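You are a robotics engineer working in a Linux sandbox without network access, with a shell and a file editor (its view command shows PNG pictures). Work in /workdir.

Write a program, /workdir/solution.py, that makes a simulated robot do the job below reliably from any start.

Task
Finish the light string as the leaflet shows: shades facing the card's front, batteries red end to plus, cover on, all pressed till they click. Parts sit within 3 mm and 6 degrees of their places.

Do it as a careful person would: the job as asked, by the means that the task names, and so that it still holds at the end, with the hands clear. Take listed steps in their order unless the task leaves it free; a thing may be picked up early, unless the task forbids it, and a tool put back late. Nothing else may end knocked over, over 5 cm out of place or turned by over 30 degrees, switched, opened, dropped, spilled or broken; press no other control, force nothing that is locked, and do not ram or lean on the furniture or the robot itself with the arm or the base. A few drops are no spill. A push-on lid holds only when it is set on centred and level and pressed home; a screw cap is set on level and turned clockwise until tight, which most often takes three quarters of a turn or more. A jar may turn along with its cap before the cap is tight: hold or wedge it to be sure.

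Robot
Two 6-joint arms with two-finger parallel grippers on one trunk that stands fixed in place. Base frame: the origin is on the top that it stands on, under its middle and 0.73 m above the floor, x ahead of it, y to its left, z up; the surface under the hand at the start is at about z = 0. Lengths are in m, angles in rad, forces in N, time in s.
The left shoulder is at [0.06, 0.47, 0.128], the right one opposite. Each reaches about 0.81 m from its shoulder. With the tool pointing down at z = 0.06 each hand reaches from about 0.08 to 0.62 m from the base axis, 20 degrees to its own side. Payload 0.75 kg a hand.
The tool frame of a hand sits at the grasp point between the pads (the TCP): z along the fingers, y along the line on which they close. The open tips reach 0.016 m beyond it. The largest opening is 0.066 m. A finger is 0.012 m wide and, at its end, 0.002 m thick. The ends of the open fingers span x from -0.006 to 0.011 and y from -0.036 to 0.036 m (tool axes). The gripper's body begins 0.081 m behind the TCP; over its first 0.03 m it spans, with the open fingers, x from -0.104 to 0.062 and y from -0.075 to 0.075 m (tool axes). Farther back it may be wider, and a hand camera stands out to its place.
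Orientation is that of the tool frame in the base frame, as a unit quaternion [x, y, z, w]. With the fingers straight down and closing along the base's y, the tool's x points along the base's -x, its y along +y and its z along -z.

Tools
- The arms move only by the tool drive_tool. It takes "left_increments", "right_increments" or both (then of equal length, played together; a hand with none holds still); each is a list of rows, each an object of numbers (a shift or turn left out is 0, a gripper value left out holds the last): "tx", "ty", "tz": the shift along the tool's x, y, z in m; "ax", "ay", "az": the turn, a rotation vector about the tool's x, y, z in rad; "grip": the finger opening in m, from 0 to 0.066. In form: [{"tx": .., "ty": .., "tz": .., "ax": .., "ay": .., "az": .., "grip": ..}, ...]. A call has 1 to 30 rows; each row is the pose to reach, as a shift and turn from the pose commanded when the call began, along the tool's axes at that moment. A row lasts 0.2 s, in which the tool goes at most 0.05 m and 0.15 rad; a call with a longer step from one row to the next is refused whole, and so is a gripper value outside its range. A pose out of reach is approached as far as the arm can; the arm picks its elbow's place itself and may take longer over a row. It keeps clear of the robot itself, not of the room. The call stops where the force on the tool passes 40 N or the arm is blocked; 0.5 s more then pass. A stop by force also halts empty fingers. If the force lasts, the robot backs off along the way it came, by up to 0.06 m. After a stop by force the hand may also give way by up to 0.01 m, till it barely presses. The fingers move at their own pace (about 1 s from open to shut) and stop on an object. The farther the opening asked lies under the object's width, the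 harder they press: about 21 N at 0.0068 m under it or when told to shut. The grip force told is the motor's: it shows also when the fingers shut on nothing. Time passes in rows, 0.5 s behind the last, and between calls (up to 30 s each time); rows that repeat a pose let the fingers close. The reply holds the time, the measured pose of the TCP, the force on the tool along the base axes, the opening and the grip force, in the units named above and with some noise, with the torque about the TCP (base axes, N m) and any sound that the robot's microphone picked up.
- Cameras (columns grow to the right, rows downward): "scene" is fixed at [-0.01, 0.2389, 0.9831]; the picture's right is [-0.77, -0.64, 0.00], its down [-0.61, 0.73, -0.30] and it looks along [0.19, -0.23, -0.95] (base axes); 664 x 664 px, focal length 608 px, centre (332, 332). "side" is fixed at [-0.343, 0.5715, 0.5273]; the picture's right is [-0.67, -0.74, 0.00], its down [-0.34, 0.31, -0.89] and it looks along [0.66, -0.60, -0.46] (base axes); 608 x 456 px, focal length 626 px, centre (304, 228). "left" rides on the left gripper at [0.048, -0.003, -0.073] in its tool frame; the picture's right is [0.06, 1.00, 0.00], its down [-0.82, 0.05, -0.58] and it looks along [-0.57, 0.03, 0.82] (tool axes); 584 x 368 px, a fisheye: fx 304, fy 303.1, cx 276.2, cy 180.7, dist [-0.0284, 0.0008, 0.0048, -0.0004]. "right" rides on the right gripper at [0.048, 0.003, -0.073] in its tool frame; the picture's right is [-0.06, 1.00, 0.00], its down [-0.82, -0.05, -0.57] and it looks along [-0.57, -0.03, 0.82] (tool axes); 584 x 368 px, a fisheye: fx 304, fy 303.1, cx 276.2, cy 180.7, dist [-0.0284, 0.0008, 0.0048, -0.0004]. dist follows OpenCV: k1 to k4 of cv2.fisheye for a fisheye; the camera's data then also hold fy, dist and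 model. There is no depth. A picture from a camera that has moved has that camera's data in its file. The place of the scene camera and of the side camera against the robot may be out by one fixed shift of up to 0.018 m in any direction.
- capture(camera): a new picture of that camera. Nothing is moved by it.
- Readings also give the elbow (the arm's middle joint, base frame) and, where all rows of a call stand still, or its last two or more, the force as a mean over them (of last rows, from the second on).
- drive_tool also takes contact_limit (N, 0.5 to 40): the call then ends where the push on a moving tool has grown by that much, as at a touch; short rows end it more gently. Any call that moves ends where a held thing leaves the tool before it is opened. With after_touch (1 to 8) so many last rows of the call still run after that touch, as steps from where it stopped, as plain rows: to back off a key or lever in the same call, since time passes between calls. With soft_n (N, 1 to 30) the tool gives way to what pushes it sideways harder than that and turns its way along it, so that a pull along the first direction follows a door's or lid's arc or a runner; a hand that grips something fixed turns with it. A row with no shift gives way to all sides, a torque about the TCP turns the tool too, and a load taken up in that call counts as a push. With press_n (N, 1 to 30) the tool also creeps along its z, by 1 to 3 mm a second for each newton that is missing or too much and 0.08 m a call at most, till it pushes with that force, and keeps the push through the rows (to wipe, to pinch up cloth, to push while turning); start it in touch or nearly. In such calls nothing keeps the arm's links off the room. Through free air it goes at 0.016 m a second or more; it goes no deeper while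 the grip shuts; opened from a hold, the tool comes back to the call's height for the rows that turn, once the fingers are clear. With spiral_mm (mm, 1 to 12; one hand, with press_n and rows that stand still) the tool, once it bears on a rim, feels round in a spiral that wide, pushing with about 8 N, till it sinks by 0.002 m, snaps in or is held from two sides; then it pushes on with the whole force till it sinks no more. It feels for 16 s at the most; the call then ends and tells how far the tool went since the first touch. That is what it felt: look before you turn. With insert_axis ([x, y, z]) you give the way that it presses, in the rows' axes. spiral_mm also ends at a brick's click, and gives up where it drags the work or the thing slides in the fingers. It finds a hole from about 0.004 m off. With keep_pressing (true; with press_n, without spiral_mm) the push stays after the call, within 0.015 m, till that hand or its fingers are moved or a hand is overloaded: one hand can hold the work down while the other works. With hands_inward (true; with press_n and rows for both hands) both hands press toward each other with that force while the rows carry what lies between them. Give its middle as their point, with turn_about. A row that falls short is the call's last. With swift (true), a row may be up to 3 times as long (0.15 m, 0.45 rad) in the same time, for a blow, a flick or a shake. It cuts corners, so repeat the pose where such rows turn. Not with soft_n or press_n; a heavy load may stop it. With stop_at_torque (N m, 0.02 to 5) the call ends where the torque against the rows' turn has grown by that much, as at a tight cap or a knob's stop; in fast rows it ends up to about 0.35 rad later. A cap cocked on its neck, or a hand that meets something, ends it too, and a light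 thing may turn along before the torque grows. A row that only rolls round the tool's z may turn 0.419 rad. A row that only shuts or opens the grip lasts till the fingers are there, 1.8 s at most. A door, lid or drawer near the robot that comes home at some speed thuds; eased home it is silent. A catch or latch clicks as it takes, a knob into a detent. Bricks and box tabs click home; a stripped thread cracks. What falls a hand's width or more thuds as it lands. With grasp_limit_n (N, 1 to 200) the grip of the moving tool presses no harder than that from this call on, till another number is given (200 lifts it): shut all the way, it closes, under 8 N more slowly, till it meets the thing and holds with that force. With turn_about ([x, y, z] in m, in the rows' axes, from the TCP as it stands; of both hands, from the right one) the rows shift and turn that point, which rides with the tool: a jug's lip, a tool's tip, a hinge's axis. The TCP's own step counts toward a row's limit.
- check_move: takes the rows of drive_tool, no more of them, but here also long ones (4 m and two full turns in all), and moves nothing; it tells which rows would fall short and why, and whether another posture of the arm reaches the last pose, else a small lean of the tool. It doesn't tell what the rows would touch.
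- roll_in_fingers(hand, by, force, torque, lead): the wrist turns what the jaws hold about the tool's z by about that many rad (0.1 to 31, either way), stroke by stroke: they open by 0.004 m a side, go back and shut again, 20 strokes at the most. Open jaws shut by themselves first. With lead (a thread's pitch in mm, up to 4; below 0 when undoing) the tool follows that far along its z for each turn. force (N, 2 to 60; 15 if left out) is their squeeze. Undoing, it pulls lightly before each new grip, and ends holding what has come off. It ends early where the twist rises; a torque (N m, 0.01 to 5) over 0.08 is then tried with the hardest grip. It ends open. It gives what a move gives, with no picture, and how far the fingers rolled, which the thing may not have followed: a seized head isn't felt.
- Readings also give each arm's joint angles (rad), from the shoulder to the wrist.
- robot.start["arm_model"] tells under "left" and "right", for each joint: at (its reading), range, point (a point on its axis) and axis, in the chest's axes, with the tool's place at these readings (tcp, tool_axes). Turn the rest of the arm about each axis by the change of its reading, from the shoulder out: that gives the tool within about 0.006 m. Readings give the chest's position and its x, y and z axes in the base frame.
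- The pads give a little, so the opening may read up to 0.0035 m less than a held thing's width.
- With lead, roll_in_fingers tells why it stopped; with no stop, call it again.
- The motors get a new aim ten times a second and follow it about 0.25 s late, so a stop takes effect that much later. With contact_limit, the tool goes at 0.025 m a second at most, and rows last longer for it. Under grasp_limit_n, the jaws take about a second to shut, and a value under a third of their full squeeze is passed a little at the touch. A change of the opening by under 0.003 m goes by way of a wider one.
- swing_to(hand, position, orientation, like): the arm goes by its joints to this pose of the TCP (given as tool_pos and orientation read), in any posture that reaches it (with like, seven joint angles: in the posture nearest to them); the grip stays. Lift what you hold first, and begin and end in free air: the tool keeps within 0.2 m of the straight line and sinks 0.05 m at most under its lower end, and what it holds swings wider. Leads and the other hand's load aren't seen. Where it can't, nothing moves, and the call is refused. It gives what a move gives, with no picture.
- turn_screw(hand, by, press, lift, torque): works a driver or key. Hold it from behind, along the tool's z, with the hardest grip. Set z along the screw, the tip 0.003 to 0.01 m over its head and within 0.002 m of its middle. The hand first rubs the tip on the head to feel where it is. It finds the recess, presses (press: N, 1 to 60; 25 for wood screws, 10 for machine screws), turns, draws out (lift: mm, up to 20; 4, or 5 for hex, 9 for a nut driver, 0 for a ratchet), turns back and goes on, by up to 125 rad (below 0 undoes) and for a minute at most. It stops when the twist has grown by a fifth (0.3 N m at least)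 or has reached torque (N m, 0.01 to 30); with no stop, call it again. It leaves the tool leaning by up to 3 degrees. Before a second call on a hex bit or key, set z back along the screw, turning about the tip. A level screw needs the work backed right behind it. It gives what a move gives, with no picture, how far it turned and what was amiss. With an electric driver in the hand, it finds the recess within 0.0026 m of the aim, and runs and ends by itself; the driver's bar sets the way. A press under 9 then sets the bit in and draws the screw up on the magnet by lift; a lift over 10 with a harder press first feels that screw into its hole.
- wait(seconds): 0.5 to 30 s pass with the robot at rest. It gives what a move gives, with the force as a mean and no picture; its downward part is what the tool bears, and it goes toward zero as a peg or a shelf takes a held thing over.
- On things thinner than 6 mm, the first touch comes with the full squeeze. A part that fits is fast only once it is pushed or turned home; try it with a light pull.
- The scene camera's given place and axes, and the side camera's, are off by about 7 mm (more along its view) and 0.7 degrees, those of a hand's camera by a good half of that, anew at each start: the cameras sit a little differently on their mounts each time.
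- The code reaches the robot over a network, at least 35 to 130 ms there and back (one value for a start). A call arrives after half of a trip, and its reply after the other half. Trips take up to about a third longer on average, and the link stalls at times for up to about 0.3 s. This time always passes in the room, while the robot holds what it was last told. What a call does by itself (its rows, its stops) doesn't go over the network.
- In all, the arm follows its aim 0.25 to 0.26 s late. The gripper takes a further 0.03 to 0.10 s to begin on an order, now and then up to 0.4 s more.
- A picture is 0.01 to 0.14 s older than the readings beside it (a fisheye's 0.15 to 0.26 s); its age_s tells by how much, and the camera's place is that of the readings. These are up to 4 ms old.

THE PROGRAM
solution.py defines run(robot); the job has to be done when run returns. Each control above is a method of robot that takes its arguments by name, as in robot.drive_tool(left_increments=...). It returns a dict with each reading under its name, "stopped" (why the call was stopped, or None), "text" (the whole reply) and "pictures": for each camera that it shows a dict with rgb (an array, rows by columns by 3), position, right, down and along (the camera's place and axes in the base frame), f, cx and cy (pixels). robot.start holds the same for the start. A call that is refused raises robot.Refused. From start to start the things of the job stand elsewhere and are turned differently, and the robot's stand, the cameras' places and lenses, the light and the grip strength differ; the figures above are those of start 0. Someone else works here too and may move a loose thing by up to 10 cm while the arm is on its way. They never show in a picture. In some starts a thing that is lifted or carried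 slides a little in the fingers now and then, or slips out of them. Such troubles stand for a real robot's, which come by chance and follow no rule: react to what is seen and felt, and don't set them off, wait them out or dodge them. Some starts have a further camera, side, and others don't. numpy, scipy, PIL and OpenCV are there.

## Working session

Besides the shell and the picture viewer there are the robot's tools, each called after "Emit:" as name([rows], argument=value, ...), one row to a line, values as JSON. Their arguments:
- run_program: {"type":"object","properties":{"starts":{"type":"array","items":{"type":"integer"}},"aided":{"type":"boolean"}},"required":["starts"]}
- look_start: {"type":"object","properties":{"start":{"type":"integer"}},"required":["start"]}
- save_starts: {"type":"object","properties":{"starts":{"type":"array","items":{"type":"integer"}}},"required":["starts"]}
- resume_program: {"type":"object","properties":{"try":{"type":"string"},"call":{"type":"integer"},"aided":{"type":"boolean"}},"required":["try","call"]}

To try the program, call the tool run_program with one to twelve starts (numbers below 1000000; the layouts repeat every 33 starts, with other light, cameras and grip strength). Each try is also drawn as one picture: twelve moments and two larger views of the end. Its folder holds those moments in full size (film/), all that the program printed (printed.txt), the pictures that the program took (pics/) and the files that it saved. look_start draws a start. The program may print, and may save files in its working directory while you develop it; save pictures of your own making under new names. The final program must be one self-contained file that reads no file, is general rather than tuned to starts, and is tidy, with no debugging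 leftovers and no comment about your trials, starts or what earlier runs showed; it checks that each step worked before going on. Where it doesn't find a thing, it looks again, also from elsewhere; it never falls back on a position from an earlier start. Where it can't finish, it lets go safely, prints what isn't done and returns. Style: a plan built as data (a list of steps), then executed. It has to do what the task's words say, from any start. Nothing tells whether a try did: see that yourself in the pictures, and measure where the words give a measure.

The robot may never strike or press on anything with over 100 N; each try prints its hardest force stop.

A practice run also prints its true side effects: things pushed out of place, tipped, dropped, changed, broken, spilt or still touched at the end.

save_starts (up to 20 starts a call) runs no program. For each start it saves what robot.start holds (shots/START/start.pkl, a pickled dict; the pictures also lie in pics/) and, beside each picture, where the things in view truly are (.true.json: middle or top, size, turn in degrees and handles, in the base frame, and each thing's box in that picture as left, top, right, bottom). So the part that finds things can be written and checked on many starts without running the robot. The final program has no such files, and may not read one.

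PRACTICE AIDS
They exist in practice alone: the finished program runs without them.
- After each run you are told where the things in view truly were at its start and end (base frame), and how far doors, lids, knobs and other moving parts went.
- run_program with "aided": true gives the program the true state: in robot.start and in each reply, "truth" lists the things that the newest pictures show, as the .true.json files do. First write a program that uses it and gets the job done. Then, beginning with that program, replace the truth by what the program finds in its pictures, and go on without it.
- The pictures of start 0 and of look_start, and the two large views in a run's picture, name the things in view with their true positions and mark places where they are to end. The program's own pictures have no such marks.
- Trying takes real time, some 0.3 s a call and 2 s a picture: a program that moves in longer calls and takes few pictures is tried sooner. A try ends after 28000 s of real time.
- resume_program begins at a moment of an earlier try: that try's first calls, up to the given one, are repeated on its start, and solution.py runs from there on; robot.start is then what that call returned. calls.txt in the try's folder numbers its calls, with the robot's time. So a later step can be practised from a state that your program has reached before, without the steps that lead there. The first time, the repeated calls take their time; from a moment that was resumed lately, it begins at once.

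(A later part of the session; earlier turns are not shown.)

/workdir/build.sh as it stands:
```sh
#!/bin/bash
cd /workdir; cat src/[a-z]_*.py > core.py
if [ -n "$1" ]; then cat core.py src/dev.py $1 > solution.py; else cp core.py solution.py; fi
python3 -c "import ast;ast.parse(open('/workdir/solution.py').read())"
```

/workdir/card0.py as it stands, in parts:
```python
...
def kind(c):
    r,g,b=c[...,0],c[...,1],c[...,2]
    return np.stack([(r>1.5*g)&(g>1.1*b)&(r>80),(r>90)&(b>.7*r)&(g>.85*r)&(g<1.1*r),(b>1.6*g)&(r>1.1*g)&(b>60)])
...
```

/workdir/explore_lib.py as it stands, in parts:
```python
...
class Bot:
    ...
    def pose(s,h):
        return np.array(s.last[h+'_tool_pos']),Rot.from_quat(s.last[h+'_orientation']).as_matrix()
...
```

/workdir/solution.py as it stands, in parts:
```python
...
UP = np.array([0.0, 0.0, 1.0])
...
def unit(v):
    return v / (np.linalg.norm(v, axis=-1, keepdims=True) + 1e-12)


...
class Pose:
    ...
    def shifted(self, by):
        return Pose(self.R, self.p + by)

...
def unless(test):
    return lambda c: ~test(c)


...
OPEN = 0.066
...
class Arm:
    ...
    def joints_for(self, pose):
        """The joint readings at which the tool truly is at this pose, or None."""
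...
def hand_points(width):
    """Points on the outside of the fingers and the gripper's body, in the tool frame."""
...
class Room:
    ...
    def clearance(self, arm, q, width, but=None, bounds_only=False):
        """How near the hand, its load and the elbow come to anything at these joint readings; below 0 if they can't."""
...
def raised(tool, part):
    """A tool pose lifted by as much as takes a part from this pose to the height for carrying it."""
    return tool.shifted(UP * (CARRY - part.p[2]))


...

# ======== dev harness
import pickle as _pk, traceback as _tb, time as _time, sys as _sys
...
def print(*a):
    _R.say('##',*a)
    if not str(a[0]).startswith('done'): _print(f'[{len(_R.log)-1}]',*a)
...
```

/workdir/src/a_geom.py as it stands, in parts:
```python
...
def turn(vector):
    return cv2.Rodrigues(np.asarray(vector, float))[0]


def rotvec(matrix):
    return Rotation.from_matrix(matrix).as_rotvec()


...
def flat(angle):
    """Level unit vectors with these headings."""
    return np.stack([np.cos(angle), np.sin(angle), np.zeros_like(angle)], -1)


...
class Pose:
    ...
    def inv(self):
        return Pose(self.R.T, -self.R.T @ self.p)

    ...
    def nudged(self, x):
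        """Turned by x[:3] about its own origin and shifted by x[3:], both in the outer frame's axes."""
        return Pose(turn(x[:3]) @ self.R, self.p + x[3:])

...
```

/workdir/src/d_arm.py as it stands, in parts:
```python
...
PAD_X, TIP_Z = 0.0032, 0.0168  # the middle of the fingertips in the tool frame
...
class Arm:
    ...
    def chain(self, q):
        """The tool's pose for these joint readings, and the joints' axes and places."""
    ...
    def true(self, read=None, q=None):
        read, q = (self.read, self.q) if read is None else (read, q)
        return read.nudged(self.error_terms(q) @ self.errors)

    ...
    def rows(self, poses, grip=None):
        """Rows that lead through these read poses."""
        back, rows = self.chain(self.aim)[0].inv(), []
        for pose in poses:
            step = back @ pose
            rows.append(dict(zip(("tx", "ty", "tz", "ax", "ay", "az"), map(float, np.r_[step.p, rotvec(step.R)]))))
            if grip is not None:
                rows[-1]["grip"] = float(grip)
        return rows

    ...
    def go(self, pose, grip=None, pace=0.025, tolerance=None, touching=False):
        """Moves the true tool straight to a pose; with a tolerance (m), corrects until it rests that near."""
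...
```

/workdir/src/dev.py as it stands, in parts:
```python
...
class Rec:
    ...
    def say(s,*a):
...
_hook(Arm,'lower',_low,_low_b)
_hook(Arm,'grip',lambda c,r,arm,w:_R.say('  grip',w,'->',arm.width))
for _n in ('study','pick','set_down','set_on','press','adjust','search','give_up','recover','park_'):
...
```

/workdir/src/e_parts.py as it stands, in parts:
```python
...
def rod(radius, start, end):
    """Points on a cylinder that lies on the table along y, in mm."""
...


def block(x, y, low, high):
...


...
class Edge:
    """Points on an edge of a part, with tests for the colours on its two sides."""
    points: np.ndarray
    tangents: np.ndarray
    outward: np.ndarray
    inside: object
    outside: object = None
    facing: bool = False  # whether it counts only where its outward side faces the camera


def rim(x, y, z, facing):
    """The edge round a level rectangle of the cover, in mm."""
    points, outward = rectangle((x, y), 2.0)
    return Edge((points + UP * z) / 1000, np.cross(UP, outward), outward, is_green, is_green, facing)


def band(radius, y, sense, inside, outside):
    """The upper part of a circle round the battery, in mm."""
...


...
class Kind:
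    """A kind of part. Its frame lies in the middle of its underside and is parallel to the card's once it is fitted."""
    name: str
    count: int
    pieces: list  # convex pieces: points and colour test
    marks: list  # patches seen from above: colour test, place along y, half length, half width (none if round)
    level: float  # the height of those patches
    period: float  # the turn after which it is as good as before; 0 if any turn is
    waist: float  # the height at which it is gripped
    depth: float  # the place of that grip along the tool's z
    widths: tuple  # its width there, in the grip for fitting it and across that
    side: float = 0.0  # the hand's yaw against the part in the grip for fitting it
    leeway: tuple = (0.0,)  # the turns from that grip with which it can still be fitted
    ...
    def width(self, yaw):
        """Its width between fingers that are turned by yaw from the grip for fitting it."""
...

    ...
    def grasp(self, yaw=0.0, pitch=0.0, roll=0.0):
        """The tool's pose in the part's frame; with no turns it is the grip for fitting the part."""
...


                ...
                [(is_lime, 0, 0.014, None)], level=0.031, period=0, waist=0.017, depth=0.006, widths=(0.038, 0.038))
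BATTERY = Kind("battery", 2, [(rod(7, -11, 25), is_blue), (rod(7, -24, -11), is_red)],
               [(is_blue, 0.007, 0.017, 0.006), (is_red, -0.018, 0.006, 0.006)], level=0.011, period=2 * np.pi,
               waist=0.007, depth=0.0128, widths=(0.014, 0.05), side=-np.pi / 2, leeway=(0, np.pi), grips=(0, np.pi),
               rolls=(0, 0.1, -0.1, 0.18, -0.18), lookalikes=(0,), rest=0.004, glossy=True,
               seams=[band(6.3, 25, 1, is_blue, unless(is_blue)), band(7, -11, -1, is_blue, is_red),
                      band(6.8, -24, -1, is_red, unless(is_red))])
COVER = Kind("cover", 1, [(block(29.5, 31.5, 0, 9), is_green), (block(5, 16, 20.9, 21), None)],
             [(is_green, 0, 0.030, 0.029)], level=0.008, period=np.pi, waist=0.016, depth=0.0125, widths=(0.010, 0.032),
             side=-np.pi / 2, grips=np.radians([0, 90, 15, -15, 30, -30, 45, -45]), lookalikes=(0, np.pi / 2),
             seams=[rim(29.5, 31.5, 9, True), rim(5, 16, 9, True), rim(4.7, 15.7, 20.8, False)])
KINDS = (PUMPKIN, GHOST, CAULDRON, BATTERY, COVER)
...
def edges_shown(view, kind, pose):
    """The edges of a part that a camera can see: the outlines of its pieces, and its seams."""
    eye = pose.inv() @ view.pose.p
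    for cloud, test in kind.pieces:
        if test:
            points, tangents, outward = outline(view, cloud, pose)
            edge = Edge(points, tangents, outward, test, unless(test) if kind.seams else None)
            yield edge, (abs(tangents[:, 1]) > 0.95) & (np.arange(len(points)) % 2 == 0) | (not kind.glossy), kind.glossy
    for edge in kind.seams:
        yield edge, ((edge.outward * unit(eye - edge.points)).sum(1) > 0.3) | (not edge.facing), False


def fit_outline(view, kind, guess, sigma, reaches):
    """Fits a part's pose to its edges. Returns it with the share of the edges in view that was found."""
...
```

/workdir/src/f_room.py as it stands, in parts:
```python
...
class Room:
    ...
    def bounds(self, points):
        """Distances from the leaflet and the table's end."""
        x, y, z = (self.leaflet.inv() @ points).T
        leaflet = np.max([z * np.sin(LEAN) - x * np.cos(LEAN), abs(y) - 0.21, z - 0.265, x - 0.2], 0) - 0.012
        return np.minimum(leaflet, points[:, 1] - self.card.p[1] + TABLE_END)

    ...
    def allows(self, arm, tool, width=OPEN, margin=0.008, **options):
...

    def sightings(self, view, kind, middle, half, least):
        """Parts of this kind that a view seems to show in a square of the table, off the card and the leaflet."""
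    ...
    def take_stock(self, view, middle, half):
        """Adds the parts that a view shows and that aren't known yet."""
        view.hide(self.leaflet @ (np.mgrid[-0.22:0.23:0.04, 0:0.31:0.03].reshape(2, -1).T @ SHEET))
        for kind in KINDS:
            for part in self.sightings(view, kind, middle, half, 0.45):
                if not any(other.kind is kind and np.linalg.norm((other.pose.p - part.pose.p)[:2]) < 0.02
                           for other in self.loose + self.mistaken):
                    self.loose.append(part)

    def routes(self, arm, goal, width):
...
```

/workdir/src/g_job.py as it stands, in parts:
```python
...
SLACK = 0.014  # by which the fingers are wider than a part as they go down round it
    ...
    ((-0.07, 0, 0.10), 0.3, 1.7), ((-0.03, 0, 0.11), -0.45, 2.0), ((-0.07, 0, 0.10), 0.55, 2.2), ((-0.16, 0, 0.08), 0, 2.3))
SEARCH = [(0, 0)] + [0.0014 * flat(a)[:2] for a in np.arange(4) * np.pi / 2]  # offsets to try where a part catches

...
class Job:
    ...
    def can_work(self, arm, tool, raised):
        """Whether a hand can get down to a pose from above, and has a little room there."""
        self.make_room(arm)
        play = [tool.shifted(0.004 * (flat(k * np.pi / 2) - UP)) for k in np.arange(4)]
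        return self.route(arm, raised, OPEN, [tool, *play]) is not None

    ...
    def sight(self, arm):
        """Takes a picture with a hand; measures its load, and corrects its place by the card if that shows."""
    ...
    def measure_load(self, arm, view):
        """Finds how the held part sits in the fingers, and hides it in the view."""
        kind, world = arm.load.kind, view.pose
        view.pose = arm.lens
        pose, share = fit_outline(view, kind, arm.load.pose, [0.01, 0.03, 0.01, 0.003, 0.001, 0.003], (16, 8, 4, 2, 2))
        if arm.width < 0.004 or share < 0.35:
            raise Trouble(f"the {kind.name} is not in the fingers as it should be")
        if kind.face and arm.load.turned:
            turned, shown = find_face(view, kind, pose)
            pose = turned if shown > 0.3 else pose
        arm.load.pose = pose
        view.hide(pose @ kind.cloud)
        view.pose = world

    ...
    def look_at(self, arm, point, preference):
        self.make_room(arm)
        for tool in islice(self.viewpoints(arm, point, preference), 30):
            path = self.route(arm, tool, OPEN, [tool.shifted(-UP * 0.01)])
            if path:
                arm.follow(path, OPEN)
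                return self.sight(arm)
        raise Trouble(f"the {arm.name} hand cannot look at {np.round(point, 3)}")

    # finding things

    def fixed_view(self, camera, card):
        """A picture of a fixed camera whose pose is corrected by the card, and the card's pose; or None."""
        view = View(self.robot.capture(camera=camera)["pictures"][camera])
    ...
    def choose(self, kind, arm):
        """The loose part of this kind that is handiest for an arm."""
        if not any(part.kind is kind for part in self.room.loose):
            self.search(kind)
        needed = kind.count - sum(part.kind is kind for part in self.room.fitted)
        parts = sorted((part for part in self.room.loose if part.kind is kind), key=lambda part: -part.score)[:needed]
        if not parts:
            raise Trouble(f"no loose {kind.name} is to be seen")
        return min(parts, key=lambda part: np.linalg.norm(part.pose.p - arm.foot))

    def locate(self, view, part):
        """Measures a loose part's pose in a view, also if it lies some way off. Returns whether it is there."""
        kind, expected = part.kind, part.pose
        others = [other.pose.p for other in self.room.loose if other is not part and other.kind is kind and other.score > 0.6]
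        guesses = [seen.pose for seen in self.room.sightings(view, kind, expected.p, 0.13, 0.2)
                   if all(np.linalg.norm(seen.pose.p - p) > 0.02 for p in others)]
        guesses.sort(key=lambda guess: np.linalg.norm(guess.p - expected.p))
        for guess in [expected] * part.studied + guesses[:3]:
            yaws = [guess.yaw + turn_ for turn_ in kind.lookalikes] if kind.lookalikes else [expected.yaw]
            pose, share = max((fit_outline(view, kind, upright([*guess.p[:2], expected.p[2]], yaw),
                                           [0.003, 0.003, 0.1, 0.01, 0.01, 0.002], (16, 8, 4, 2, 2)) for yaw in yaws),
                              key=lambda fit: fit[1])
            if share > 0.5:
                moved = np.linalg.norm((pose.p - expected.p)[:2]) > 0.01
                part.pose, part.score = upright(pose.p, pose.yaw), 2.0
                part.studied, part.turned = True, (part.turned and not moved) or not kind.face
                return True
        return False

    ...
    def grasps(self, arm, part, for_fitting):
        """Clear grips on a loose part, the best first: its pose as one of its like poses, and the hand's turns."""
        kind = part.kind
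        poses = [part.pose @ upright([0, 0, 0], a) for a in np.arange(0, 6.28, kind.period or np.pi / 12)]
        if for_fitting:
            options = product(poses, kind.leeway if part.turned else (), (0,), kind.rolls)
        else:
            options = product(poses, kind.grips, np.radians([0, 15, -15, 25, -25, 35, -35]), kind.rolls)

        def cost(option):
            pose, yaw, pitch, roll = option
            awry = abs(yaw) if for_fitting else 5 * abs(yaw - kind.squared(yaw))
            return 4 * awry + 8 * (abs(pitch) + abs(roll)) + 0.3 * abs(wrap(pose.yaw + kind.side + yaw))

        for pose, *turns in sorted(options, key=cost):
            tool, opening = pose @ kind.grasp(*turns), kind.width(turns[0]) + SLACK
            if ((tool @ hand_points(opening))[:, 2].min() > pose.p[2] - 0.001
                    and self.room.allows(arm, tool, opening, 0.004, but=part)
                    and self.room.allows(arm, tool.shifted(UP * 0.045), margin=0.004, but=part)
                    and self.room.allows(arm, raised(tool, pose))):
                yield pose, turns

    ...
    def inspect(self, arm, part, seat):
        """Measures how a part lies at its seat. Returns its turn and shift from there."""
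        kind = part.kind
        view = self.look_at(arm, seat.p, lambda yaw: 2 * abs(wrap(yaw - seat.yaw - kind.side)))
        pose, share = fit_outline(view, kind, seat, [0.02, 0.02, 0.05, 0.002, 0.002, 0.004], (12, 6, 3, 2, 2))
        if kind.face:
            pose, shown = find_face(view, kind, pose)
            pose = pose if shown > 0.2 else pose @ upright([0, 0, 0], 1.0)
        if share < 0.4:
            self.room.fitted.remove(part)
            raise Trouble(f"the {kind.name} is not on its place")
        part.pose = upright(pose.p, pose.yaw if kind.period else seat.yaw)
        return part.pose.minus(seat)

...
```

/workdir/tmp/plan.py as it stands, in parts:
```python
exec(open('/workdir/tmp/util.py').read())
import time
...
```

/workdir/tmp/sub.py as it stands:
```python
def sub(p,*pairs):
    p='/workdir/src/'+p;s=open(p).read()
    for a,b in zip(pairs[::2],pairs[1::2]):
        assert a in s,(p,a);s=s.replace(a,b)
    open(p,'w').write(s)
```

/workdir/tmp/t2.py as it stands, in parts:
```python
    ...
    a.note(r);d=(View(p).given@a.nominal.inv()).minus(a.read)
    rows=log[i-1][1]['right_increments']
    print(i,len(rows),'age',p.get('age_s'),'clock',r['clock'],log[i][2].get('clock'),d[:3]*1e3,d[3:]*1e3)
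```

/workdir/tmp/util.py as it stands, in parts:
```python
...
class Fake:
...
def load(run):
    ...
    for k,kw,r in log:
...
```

View /workdir/tmp/a.png

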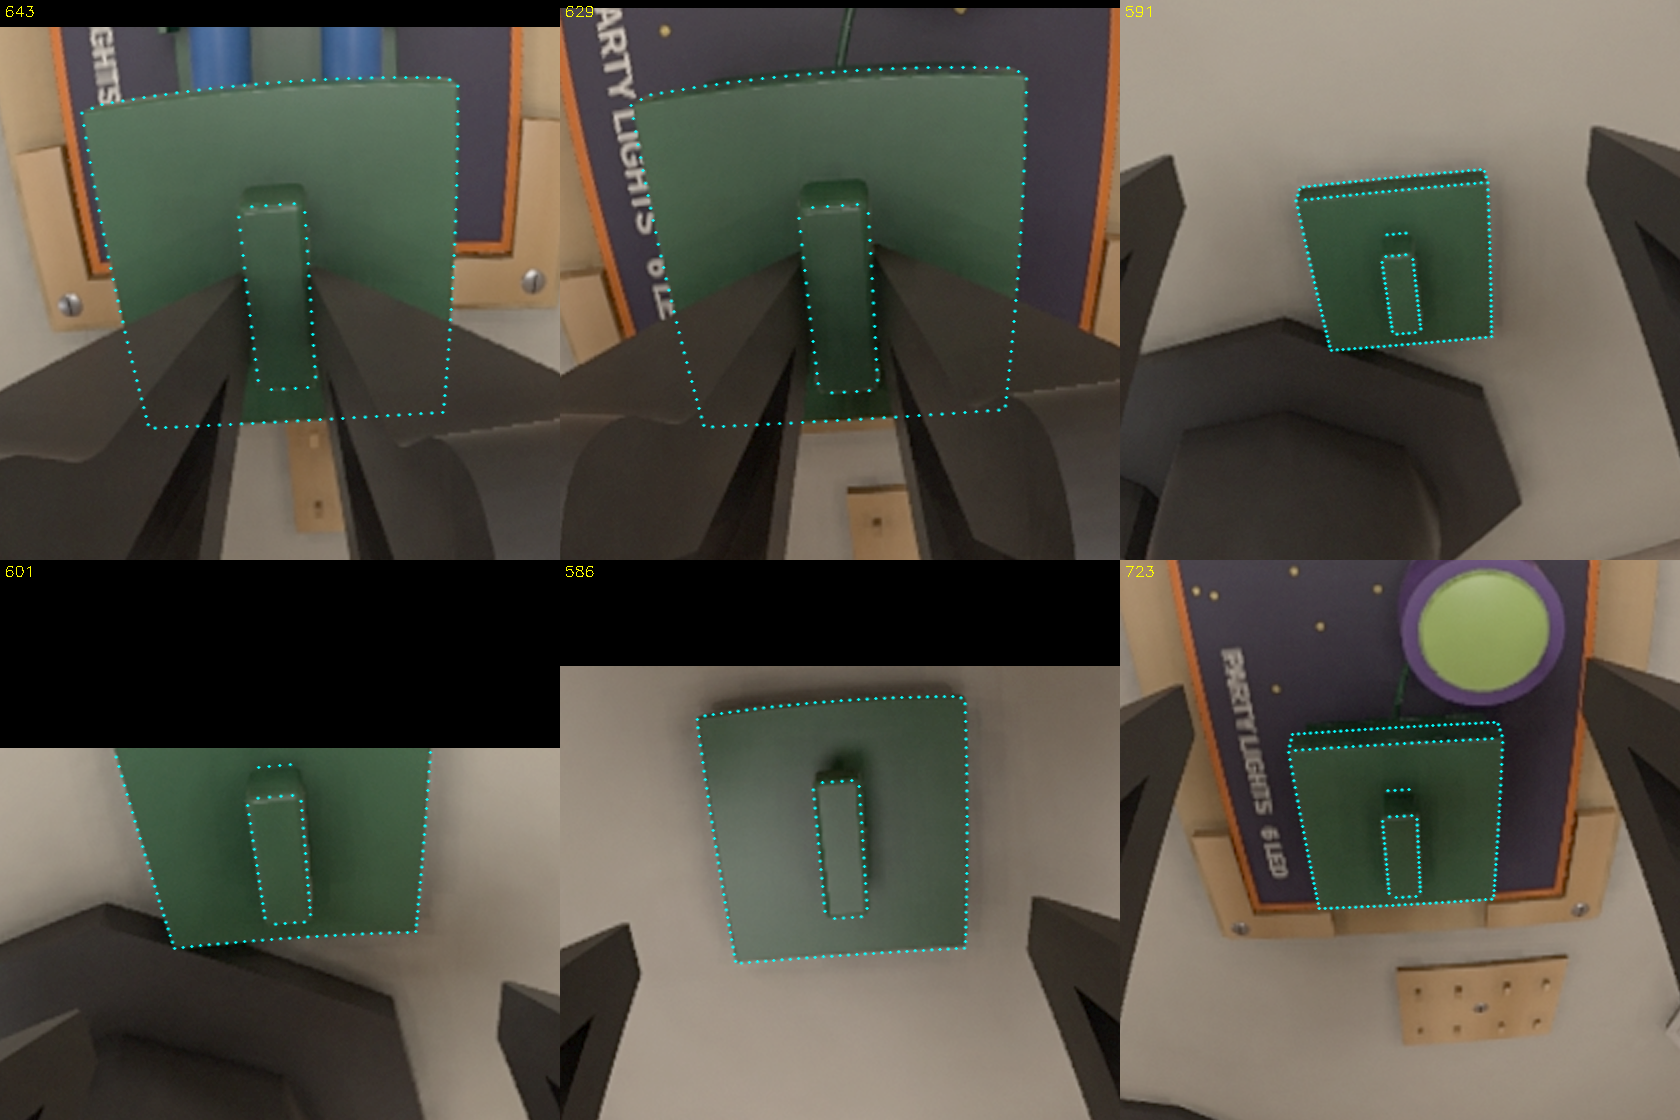

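```bash
cd /workdir; python3 - <<'E'
exec(open('/workdir/tmp/sub.py').read())
sub('e_parts.py',"    facing: bool = False  # whether it counts only where its outward side faces the camera","    facing: tuple = (-1, 1)  # it counts where the cosine between outward and the way to the camera is in this range",
'def rim(x, y, z, facing):','def rim(x, y, z, outside, facing=(-1, 1)):','is_green, is_green, facing)','is_green, outside, facing)',
'band(7, -11, -1','band(7, -10.4, -1','band(6.8, -24,','band(6.8, -23.8,','rod(7, -11, 25)','rod(7, -10.4, 25)','rod(7, -24, -11)','rod(7, -24, -10.4)',
'[(block(29.5, 31.5, 0, 9), is_green), (block(5, 16','[(block(29.5, 31.5, 0, 9), None), (block(5, 16',
'seams=[rim(29.5, 31.5, 9, True), rim(5, 16, 9, True), rim(4.7, 15.7, 20.8, False)])',
'''seams=[rim(29.5, 31.5, 9, None, (-1, 0.3)), rim(29.5, 31.5, 9, is_green, (0.3, 1)),
                    rim(29.5, 31.5, 0, unless(is_green), (0.3, 1)), rim(5, 16, 9, is_green, (0.2, 1)),
                    rim(4.7, 15.7, 20.8, is_green)])''',
'Edge(points, tangents, outward, test, unless(test) if kind.seams else None)','Edge(points, tangents, outward, test)',
'''        yield edge, ((edge.outward * unit(eye - edge.points)).sum(1) > 0.3) | (not edge.facing), False''',
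'''        facing = (edge.outward * unit(eye - edge.points)).sum(1)
        yield edge, (facing >= edge.facing[0]) & (facing < edge.facing[1]), False''',
'convex pieces: points and colour test','convex pieces: points, and a colour test if their outline is sought')
E
./build.sh exp/none.py; cat > tmp/replay.py <<'E'
# replay(run,N): runs that run's own solution.py on its logged replies up to call N; returns (module dict, job, frames)
exec(open('/workdir/tmp/util.py').read())
import types
class Stop(BaseException): pass
def replay(run,N):
    run=glob.glob(f'/workdir/runs/{run}')[0];log,_=load(run)
    m=types.ModuleType('sol');sys.modules['sol']=m
    exec(open(run+'/solution.py').read().split('# ======== dev harness')[0],m.__dict__)
    m.print=lambda *a:None
    class R:
        Refused=Fake.Refused;start=log[0][2];i=0;free=False
        def __getattr__(s,k):
            def f(**kw):
                if s.free: return {'text':'ok'}
                s.i+=1
                if s.i>N: raise Stop
                assert log[s.i][0]==k,(s.i,k,log[s.i][0]);return log[s.i][2]
            return f
    r=R()
    try: m.run(r)
    except Stop:
        tb=sys.exc_info()[2];fr={}
        while tb: fr[tb.tb_frame.f_code.co_name]=tb.tb_frame.f_locals;tb=tb.tb_next
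    r.free=True
    return m,fr['run']['job'],fr,log
E
python3 - <<'E'
exec(open('/workdir/tmp/replay.py').read())
m,job,fr,log=replay('013_start1',591)
for i in (592,593,594): print(i,log[i][0],log[i][2]['text'][:330])
a=job.arms[1];print(a.q,[ (np.array([r[k] for k in('tx','ty','tz','az')]).round(2).tolist()) for r in log[592][1]['right_increments']])
m,job,fr,log=replay('013_start10',439)
print(job.room.leaflet.p,np.degrees(job.room.leaflet.yaw),job.room.card.p,[(p.kind.name,p.pose.p) for p in job.room.loose])
a=job.arms[1];part=[p for p in job.room.loose if p.kind.name=='battery'][0];k=part.kind
for yaw in (0,np.pi):
  for roll in (0,.1,.18,.26,-.1,-.18,-.26):
    t=part.pose@k.grasp(yaw,0,roll);print(round(yaw),roll,'%.1f'%((t@m.hand_points(.028))[:,2].min()*1000-part.pose.p[2]*1000),*['%.1f'%(1000*job.room.clearance(a,a.joints_for(tt),w,but=part)) for tt,w in ((t,.028),(t.shifted(UP*.045),OPEN),(m.raised(t,part.pose),OPEN))])
E
```

```text
592 check_move right hand would fall short: row 14 (row 14: joint 6 at its end (1 is at the shoulder); short by 0.003 m and 0.646 rad; another posture of the arm reaches the last pose)
593 check_move right hand would fall short: row 15 (row 15: joint 6 at its end (1 is at the shoulder); short by 0.008 m and 0.646 rad; another posture of the arm reaches the last pose)
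594 check_move right hand would fall short: row 16 (row 16: joint 6 at its end (1 is at the shoulder); short by 0.008 m and 0.628 rad; another posture of the arm reaches the last pose)
[ 1.44 -0.08  2.11 -0.06  1.15 -0.13] [[0.0, -0.01, 0.01, 0.12], [-0.0, -0.02, 0.01, 0.35], [-0.0, -0.03, 0.01, 0.59], [-0.01, -0.04, 0.01, 0.82], [-0.01, -0.06, 0.01, 1.05], [-0.01, -0.07, 0.01, 1.28], [-0.02, -0.08, 0.01, 1.52], [-0.02, -0.09, 0.01, 1.75], [-0.02, -0.11, 0.01, 1.98], [-0.02, -0.12, 0.01, 2.22], [-0.03, -0.13, 0.01, 2.45], [-0.03, -0.15, 0.01, 2.68], [-0.03, -0.16, 0.01, 2.92], [-0.03, -0.17, 0.01, -3.13]]
[ 0.4  -0.08  0.  ] -10.000000000000002 [ 0.29 -0.01  0.01] [('cauldron', array([ 0.14, -0.24,  0.  ])), ('battery', array([ 0.34, -0.3 ,  0.  ])), ('cover', array([ 0.15, -0.27,  0.  ]))]
0 0 3.0 -16.3 -2.6 7.8
0 0.1 1.4 -24.7 -6.8 2.5
0 0.18 0.2 -33.2 -15.3 -3.4
0 0.26 -1.0 -35.8 -21.0 -11.7
0 -0.1 1.4 -5.4 -1.2 9.2
0 -0.18 0.2 -5.3 0.2 10.6
0 -0.26 -1.0 -4.8 0.9 12.1
3 0 3.0 -15.5 -2.6 7.8
3 0.1 1.4 -5.3 -1.2 9.2
3 0.18 0.2 -5.3 0.2 10.5
3 0.26 -1.0 -4.8 1.0 12.1
3 -0.1 1.4 -23.9 -6.8 3.3
3 -0.18 0.2 -32.4 -14.5 -5.2
3 -0.26 -1.0 -40.6 -22.7 -10.9
```

```bash
cd /workdir; python3 - <<'E'
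exec(open('/workdir/tmp/sub.py').read())
sub('d_arm.py','''        back, rows = self.chain(self.aim)[0].inv(), []
        for pose in poses:
            step = back @ pose
            rows.append(dict(zip(("tx", "ty", "tz", "ax", "ay", "az"), map(float, np.r_[step.p, rotvec(step.R)]))))
''','''        back, rows, turned = self.chain(self.aim)[0].inv(), [], np.zeros(3)
        for pose in poses:
            step = back @ pose
            short = rotvec(step.R)
            turned = min(short, short - 2 * np.pi * unit(short), key=lambda v: np.linalg.norm(v - turned))
            rows.append(dict(zip(("tx", "ty", "tz", "ax", "ay", "az"), map(float, np.r_[step.p, turned]))))
''')
sub('f_room.py','x - 0.2], 0) - 0.012','x - 0.2], 0) - 0.005',
'''        for kind in KINDS:
            for part in self.sightings(view, kind, middle, half, 0.45):
                if not any(other.kind is kind and np.linalg.norm((other.pose.p - part.pose.p)[:2]) < 0.02
                           for other in self.loose + self.mistaken):
                    self.loose.append(part)
''','''        seen = [part for kind in KINDS for part in self.sightings(view, kind, middle, half, 0.45)]
        for part in sorted(seen, key=lambda part: -part.score):
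            missing = sum(other.kind is part.kind for other in self.loose + self.fitted) < part.kind.count
            taken = self.loose + [other for other in self.mistaken if other.kind is part.kind]
            if missing and all(np.linalg.norm((other.pose.p - part.pose.p)[:2]) > 0.025 for other in taken):
                self.loose.append(part)
''')
sub('e_parts.py','rolls=(0, 0.1, -0.1, 0.18, -0.18)','rolls=(0, 0.1, -0.1, 0.2, -0.2)','waist=0.016, depth=0.0125','waist=0.016, depth=0.0112')
sub('g_job.py',
'''        play = [tool.shifted(0.004 * (flat(k * np.pi / 2) - UP)) for k in np.arange(4)]''',
'''        play = [tool.nudged(np.r_[UP * 0.06 * (-1) ** k, 0.004 * (flat(k * np.pi / 2) - UP)]) for k in np.arange(4)]''',
'''        pose, share = fit_outline(view, kind, arm.load.pose, [0.01, 0.03, 0.01, 0.003, 0.001, 0.003], (16, 8, 4, 2, 2))
        if arm.width < 0.004 or share < 0.35:
''','''        pads, best = np.array([PAD_X, 0, kind.depth]), 0
        for pivot, slide in SLIDES:
            slid = Pose(turn([0, pivot, 0]), pads + UP * slide) @ arm.load.pose.shifted(-pads)
            fit, share = fit_outline(view, kind, slid, [0.01, 0.03, 0.01, 0.003, 0.001, 0.003], (16, 8, 4, 2, 2))
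            if share > best + 0.1:
                pose, best = fit, share
            if best > 0.75:
                break
        if arm.width < 0.004 or best < 0.4:
''',
'''SEARCH = [''','''SLIDES = list(product((0, 0.2, -0.2, 0.4, -0.4, 0.65, -0.65), (0, 0.006)))  # of a part in the fingers: turn and shift
SEARCH = [''',
'''        needed = kind.count - sum(part.kind is kind for part in self.room.fitted)
        parts = sorted((part for part in self.room.loose if part.kind is kind), key=lambda part: -part.score)[:needed]
''','''        parts = [part for part in self.room.loose if part.kind is kind]
''',
'''[0.003, 0.003, 0.1, 0.01, 0.01, 0.002], (16, 8, 4, 2, 2)) for yaw in yaws),''','''sigma, (16, 8, 4, 2, 2)) for yaw in yaws),''',
'''        guesses.sort(''','''        sigma = [0.003, 0.003, 0.1 if kind.lookalikes else 0.001, 0.01, 0.01, 0.002]
        guesses.sort(''',
'''        for pose, *turns in sorted(options, key=cost):
            tool, opening = pose @ kind.grasp(*turns), kind.width(turns[0]) + SLACK
            if ((tool @ hand_points(opening))[:, 2].min() > pose.p[2] - 0.001
                    and self.room.allows(arm, tool, opening, 0.004, but=part)
                    and self.room.allows(arm, tool.shifted(UP * 0.045), margin=0.004, but=part)
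                    and self.room.allows(arm, raised(tool, pose))):
''','''        for margin, (pose, *turns) in product((0.007, 0.001), sorted(options, key=cost)):
            tool, opening = pose @ kind.grasp(*turns), kind.width(turns[0]) + SLACK
            if ((tool @ hand_points(opening))[:, 2].min() > pose.p[2] - 0.001
                    and self.room.allows(arm, tool, opening, margin, but=part)
                    and self.room.allows(arm, tool.shifted(UP * 0.045), margin=margin, but=part)
                    and self.room.allows(arm, raised(tool, pose))):
''',
'''        self.sight(arm)
        tool = place @ part.pose.inv()
        arm.go(tool.shifted(UP * 0.014), pace=0.015)
''','''        try:
            self.sight(arm)
        except Trouble:
            part.studied = False
        tool = place @ part.pose.inv()
        arm.go(tool.shifted(UP * (0.014 if part.studied else 0.03)), pace=0.015)
''',
'''        if share < 0.4:
            self.room.fitted''','''        if share < 0.55:
            self.room.fitted''')
sub('dev.py',"_R.say('  grip',w,'->',arm.width))","_R.say('  grip',w,'->',arm.width,'tool',arm.true().p*1000))")
E
./build.sh exp/none.py; grep -h "fit inspect" runs/013*/trace.txt | awk '{print $4, $6}' | sort | awk '{a[$1]=a[$1]" "$2} END{for(k in a)print k,a[k]}'; grep -h "fit measure_load" runs/013*/trace.txt | awk '{print $4, $6}' | sort | awk '{a[$1]=a[$1]" "$2} END{for(k in a)print k,a[k]}' | grep -v -E "^(bat|cov)"
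```

```text
battery  0.30 0.31 0.32 0.37 0.61 0.63 0.63 0.65 0.65
pumpkin  0.66 0.69 0.72 0.73 0.75 0.76 0.80 0.82 0.82 0.82 0.83 0.84
ghost  0.87 0.88 0.89 0.89 0.89 0.90 0.90 0.91 0.92 0.92 0.95 0.95 0.96
cauldron  0.83 0.83 0.84 0.90 0.93 0.93 0.95 0.96 0.96 0.96 0.97 0.97
cover  0.90
pumpkin  0.64 0.65 0.67 0.68 0.70 0.71 0.71 0.72 0.72 0.72 0.73 0.73 0.73 0.73 0.74 0.74 0.74 0.75 0.75 0.75 0.76 0.76 0.76 0.78 0.80 0.81 0.81
ghost  0.84 0.91 0.92 0.92 0.93 0.93 0.94 0.94 0.94 0.95 0.95 0.95 0.95 0.96 0.96 0.97 0.97 0.97 0.98 0.98 0.99 0.99 0.99 0.99 0.99 0.99 1.00
cauldron  0.72 0.72 0.73 0.73 0.76 0.76 0.77 0.78 0.78 0.79 0.80 0.80 0.80 0.81 0.82 0.84 0.84 0.84 0.86 0.87 0.88 0.89 0.91 0.91 0.91 0.92 0.93 0.94 0.94 0.96
```

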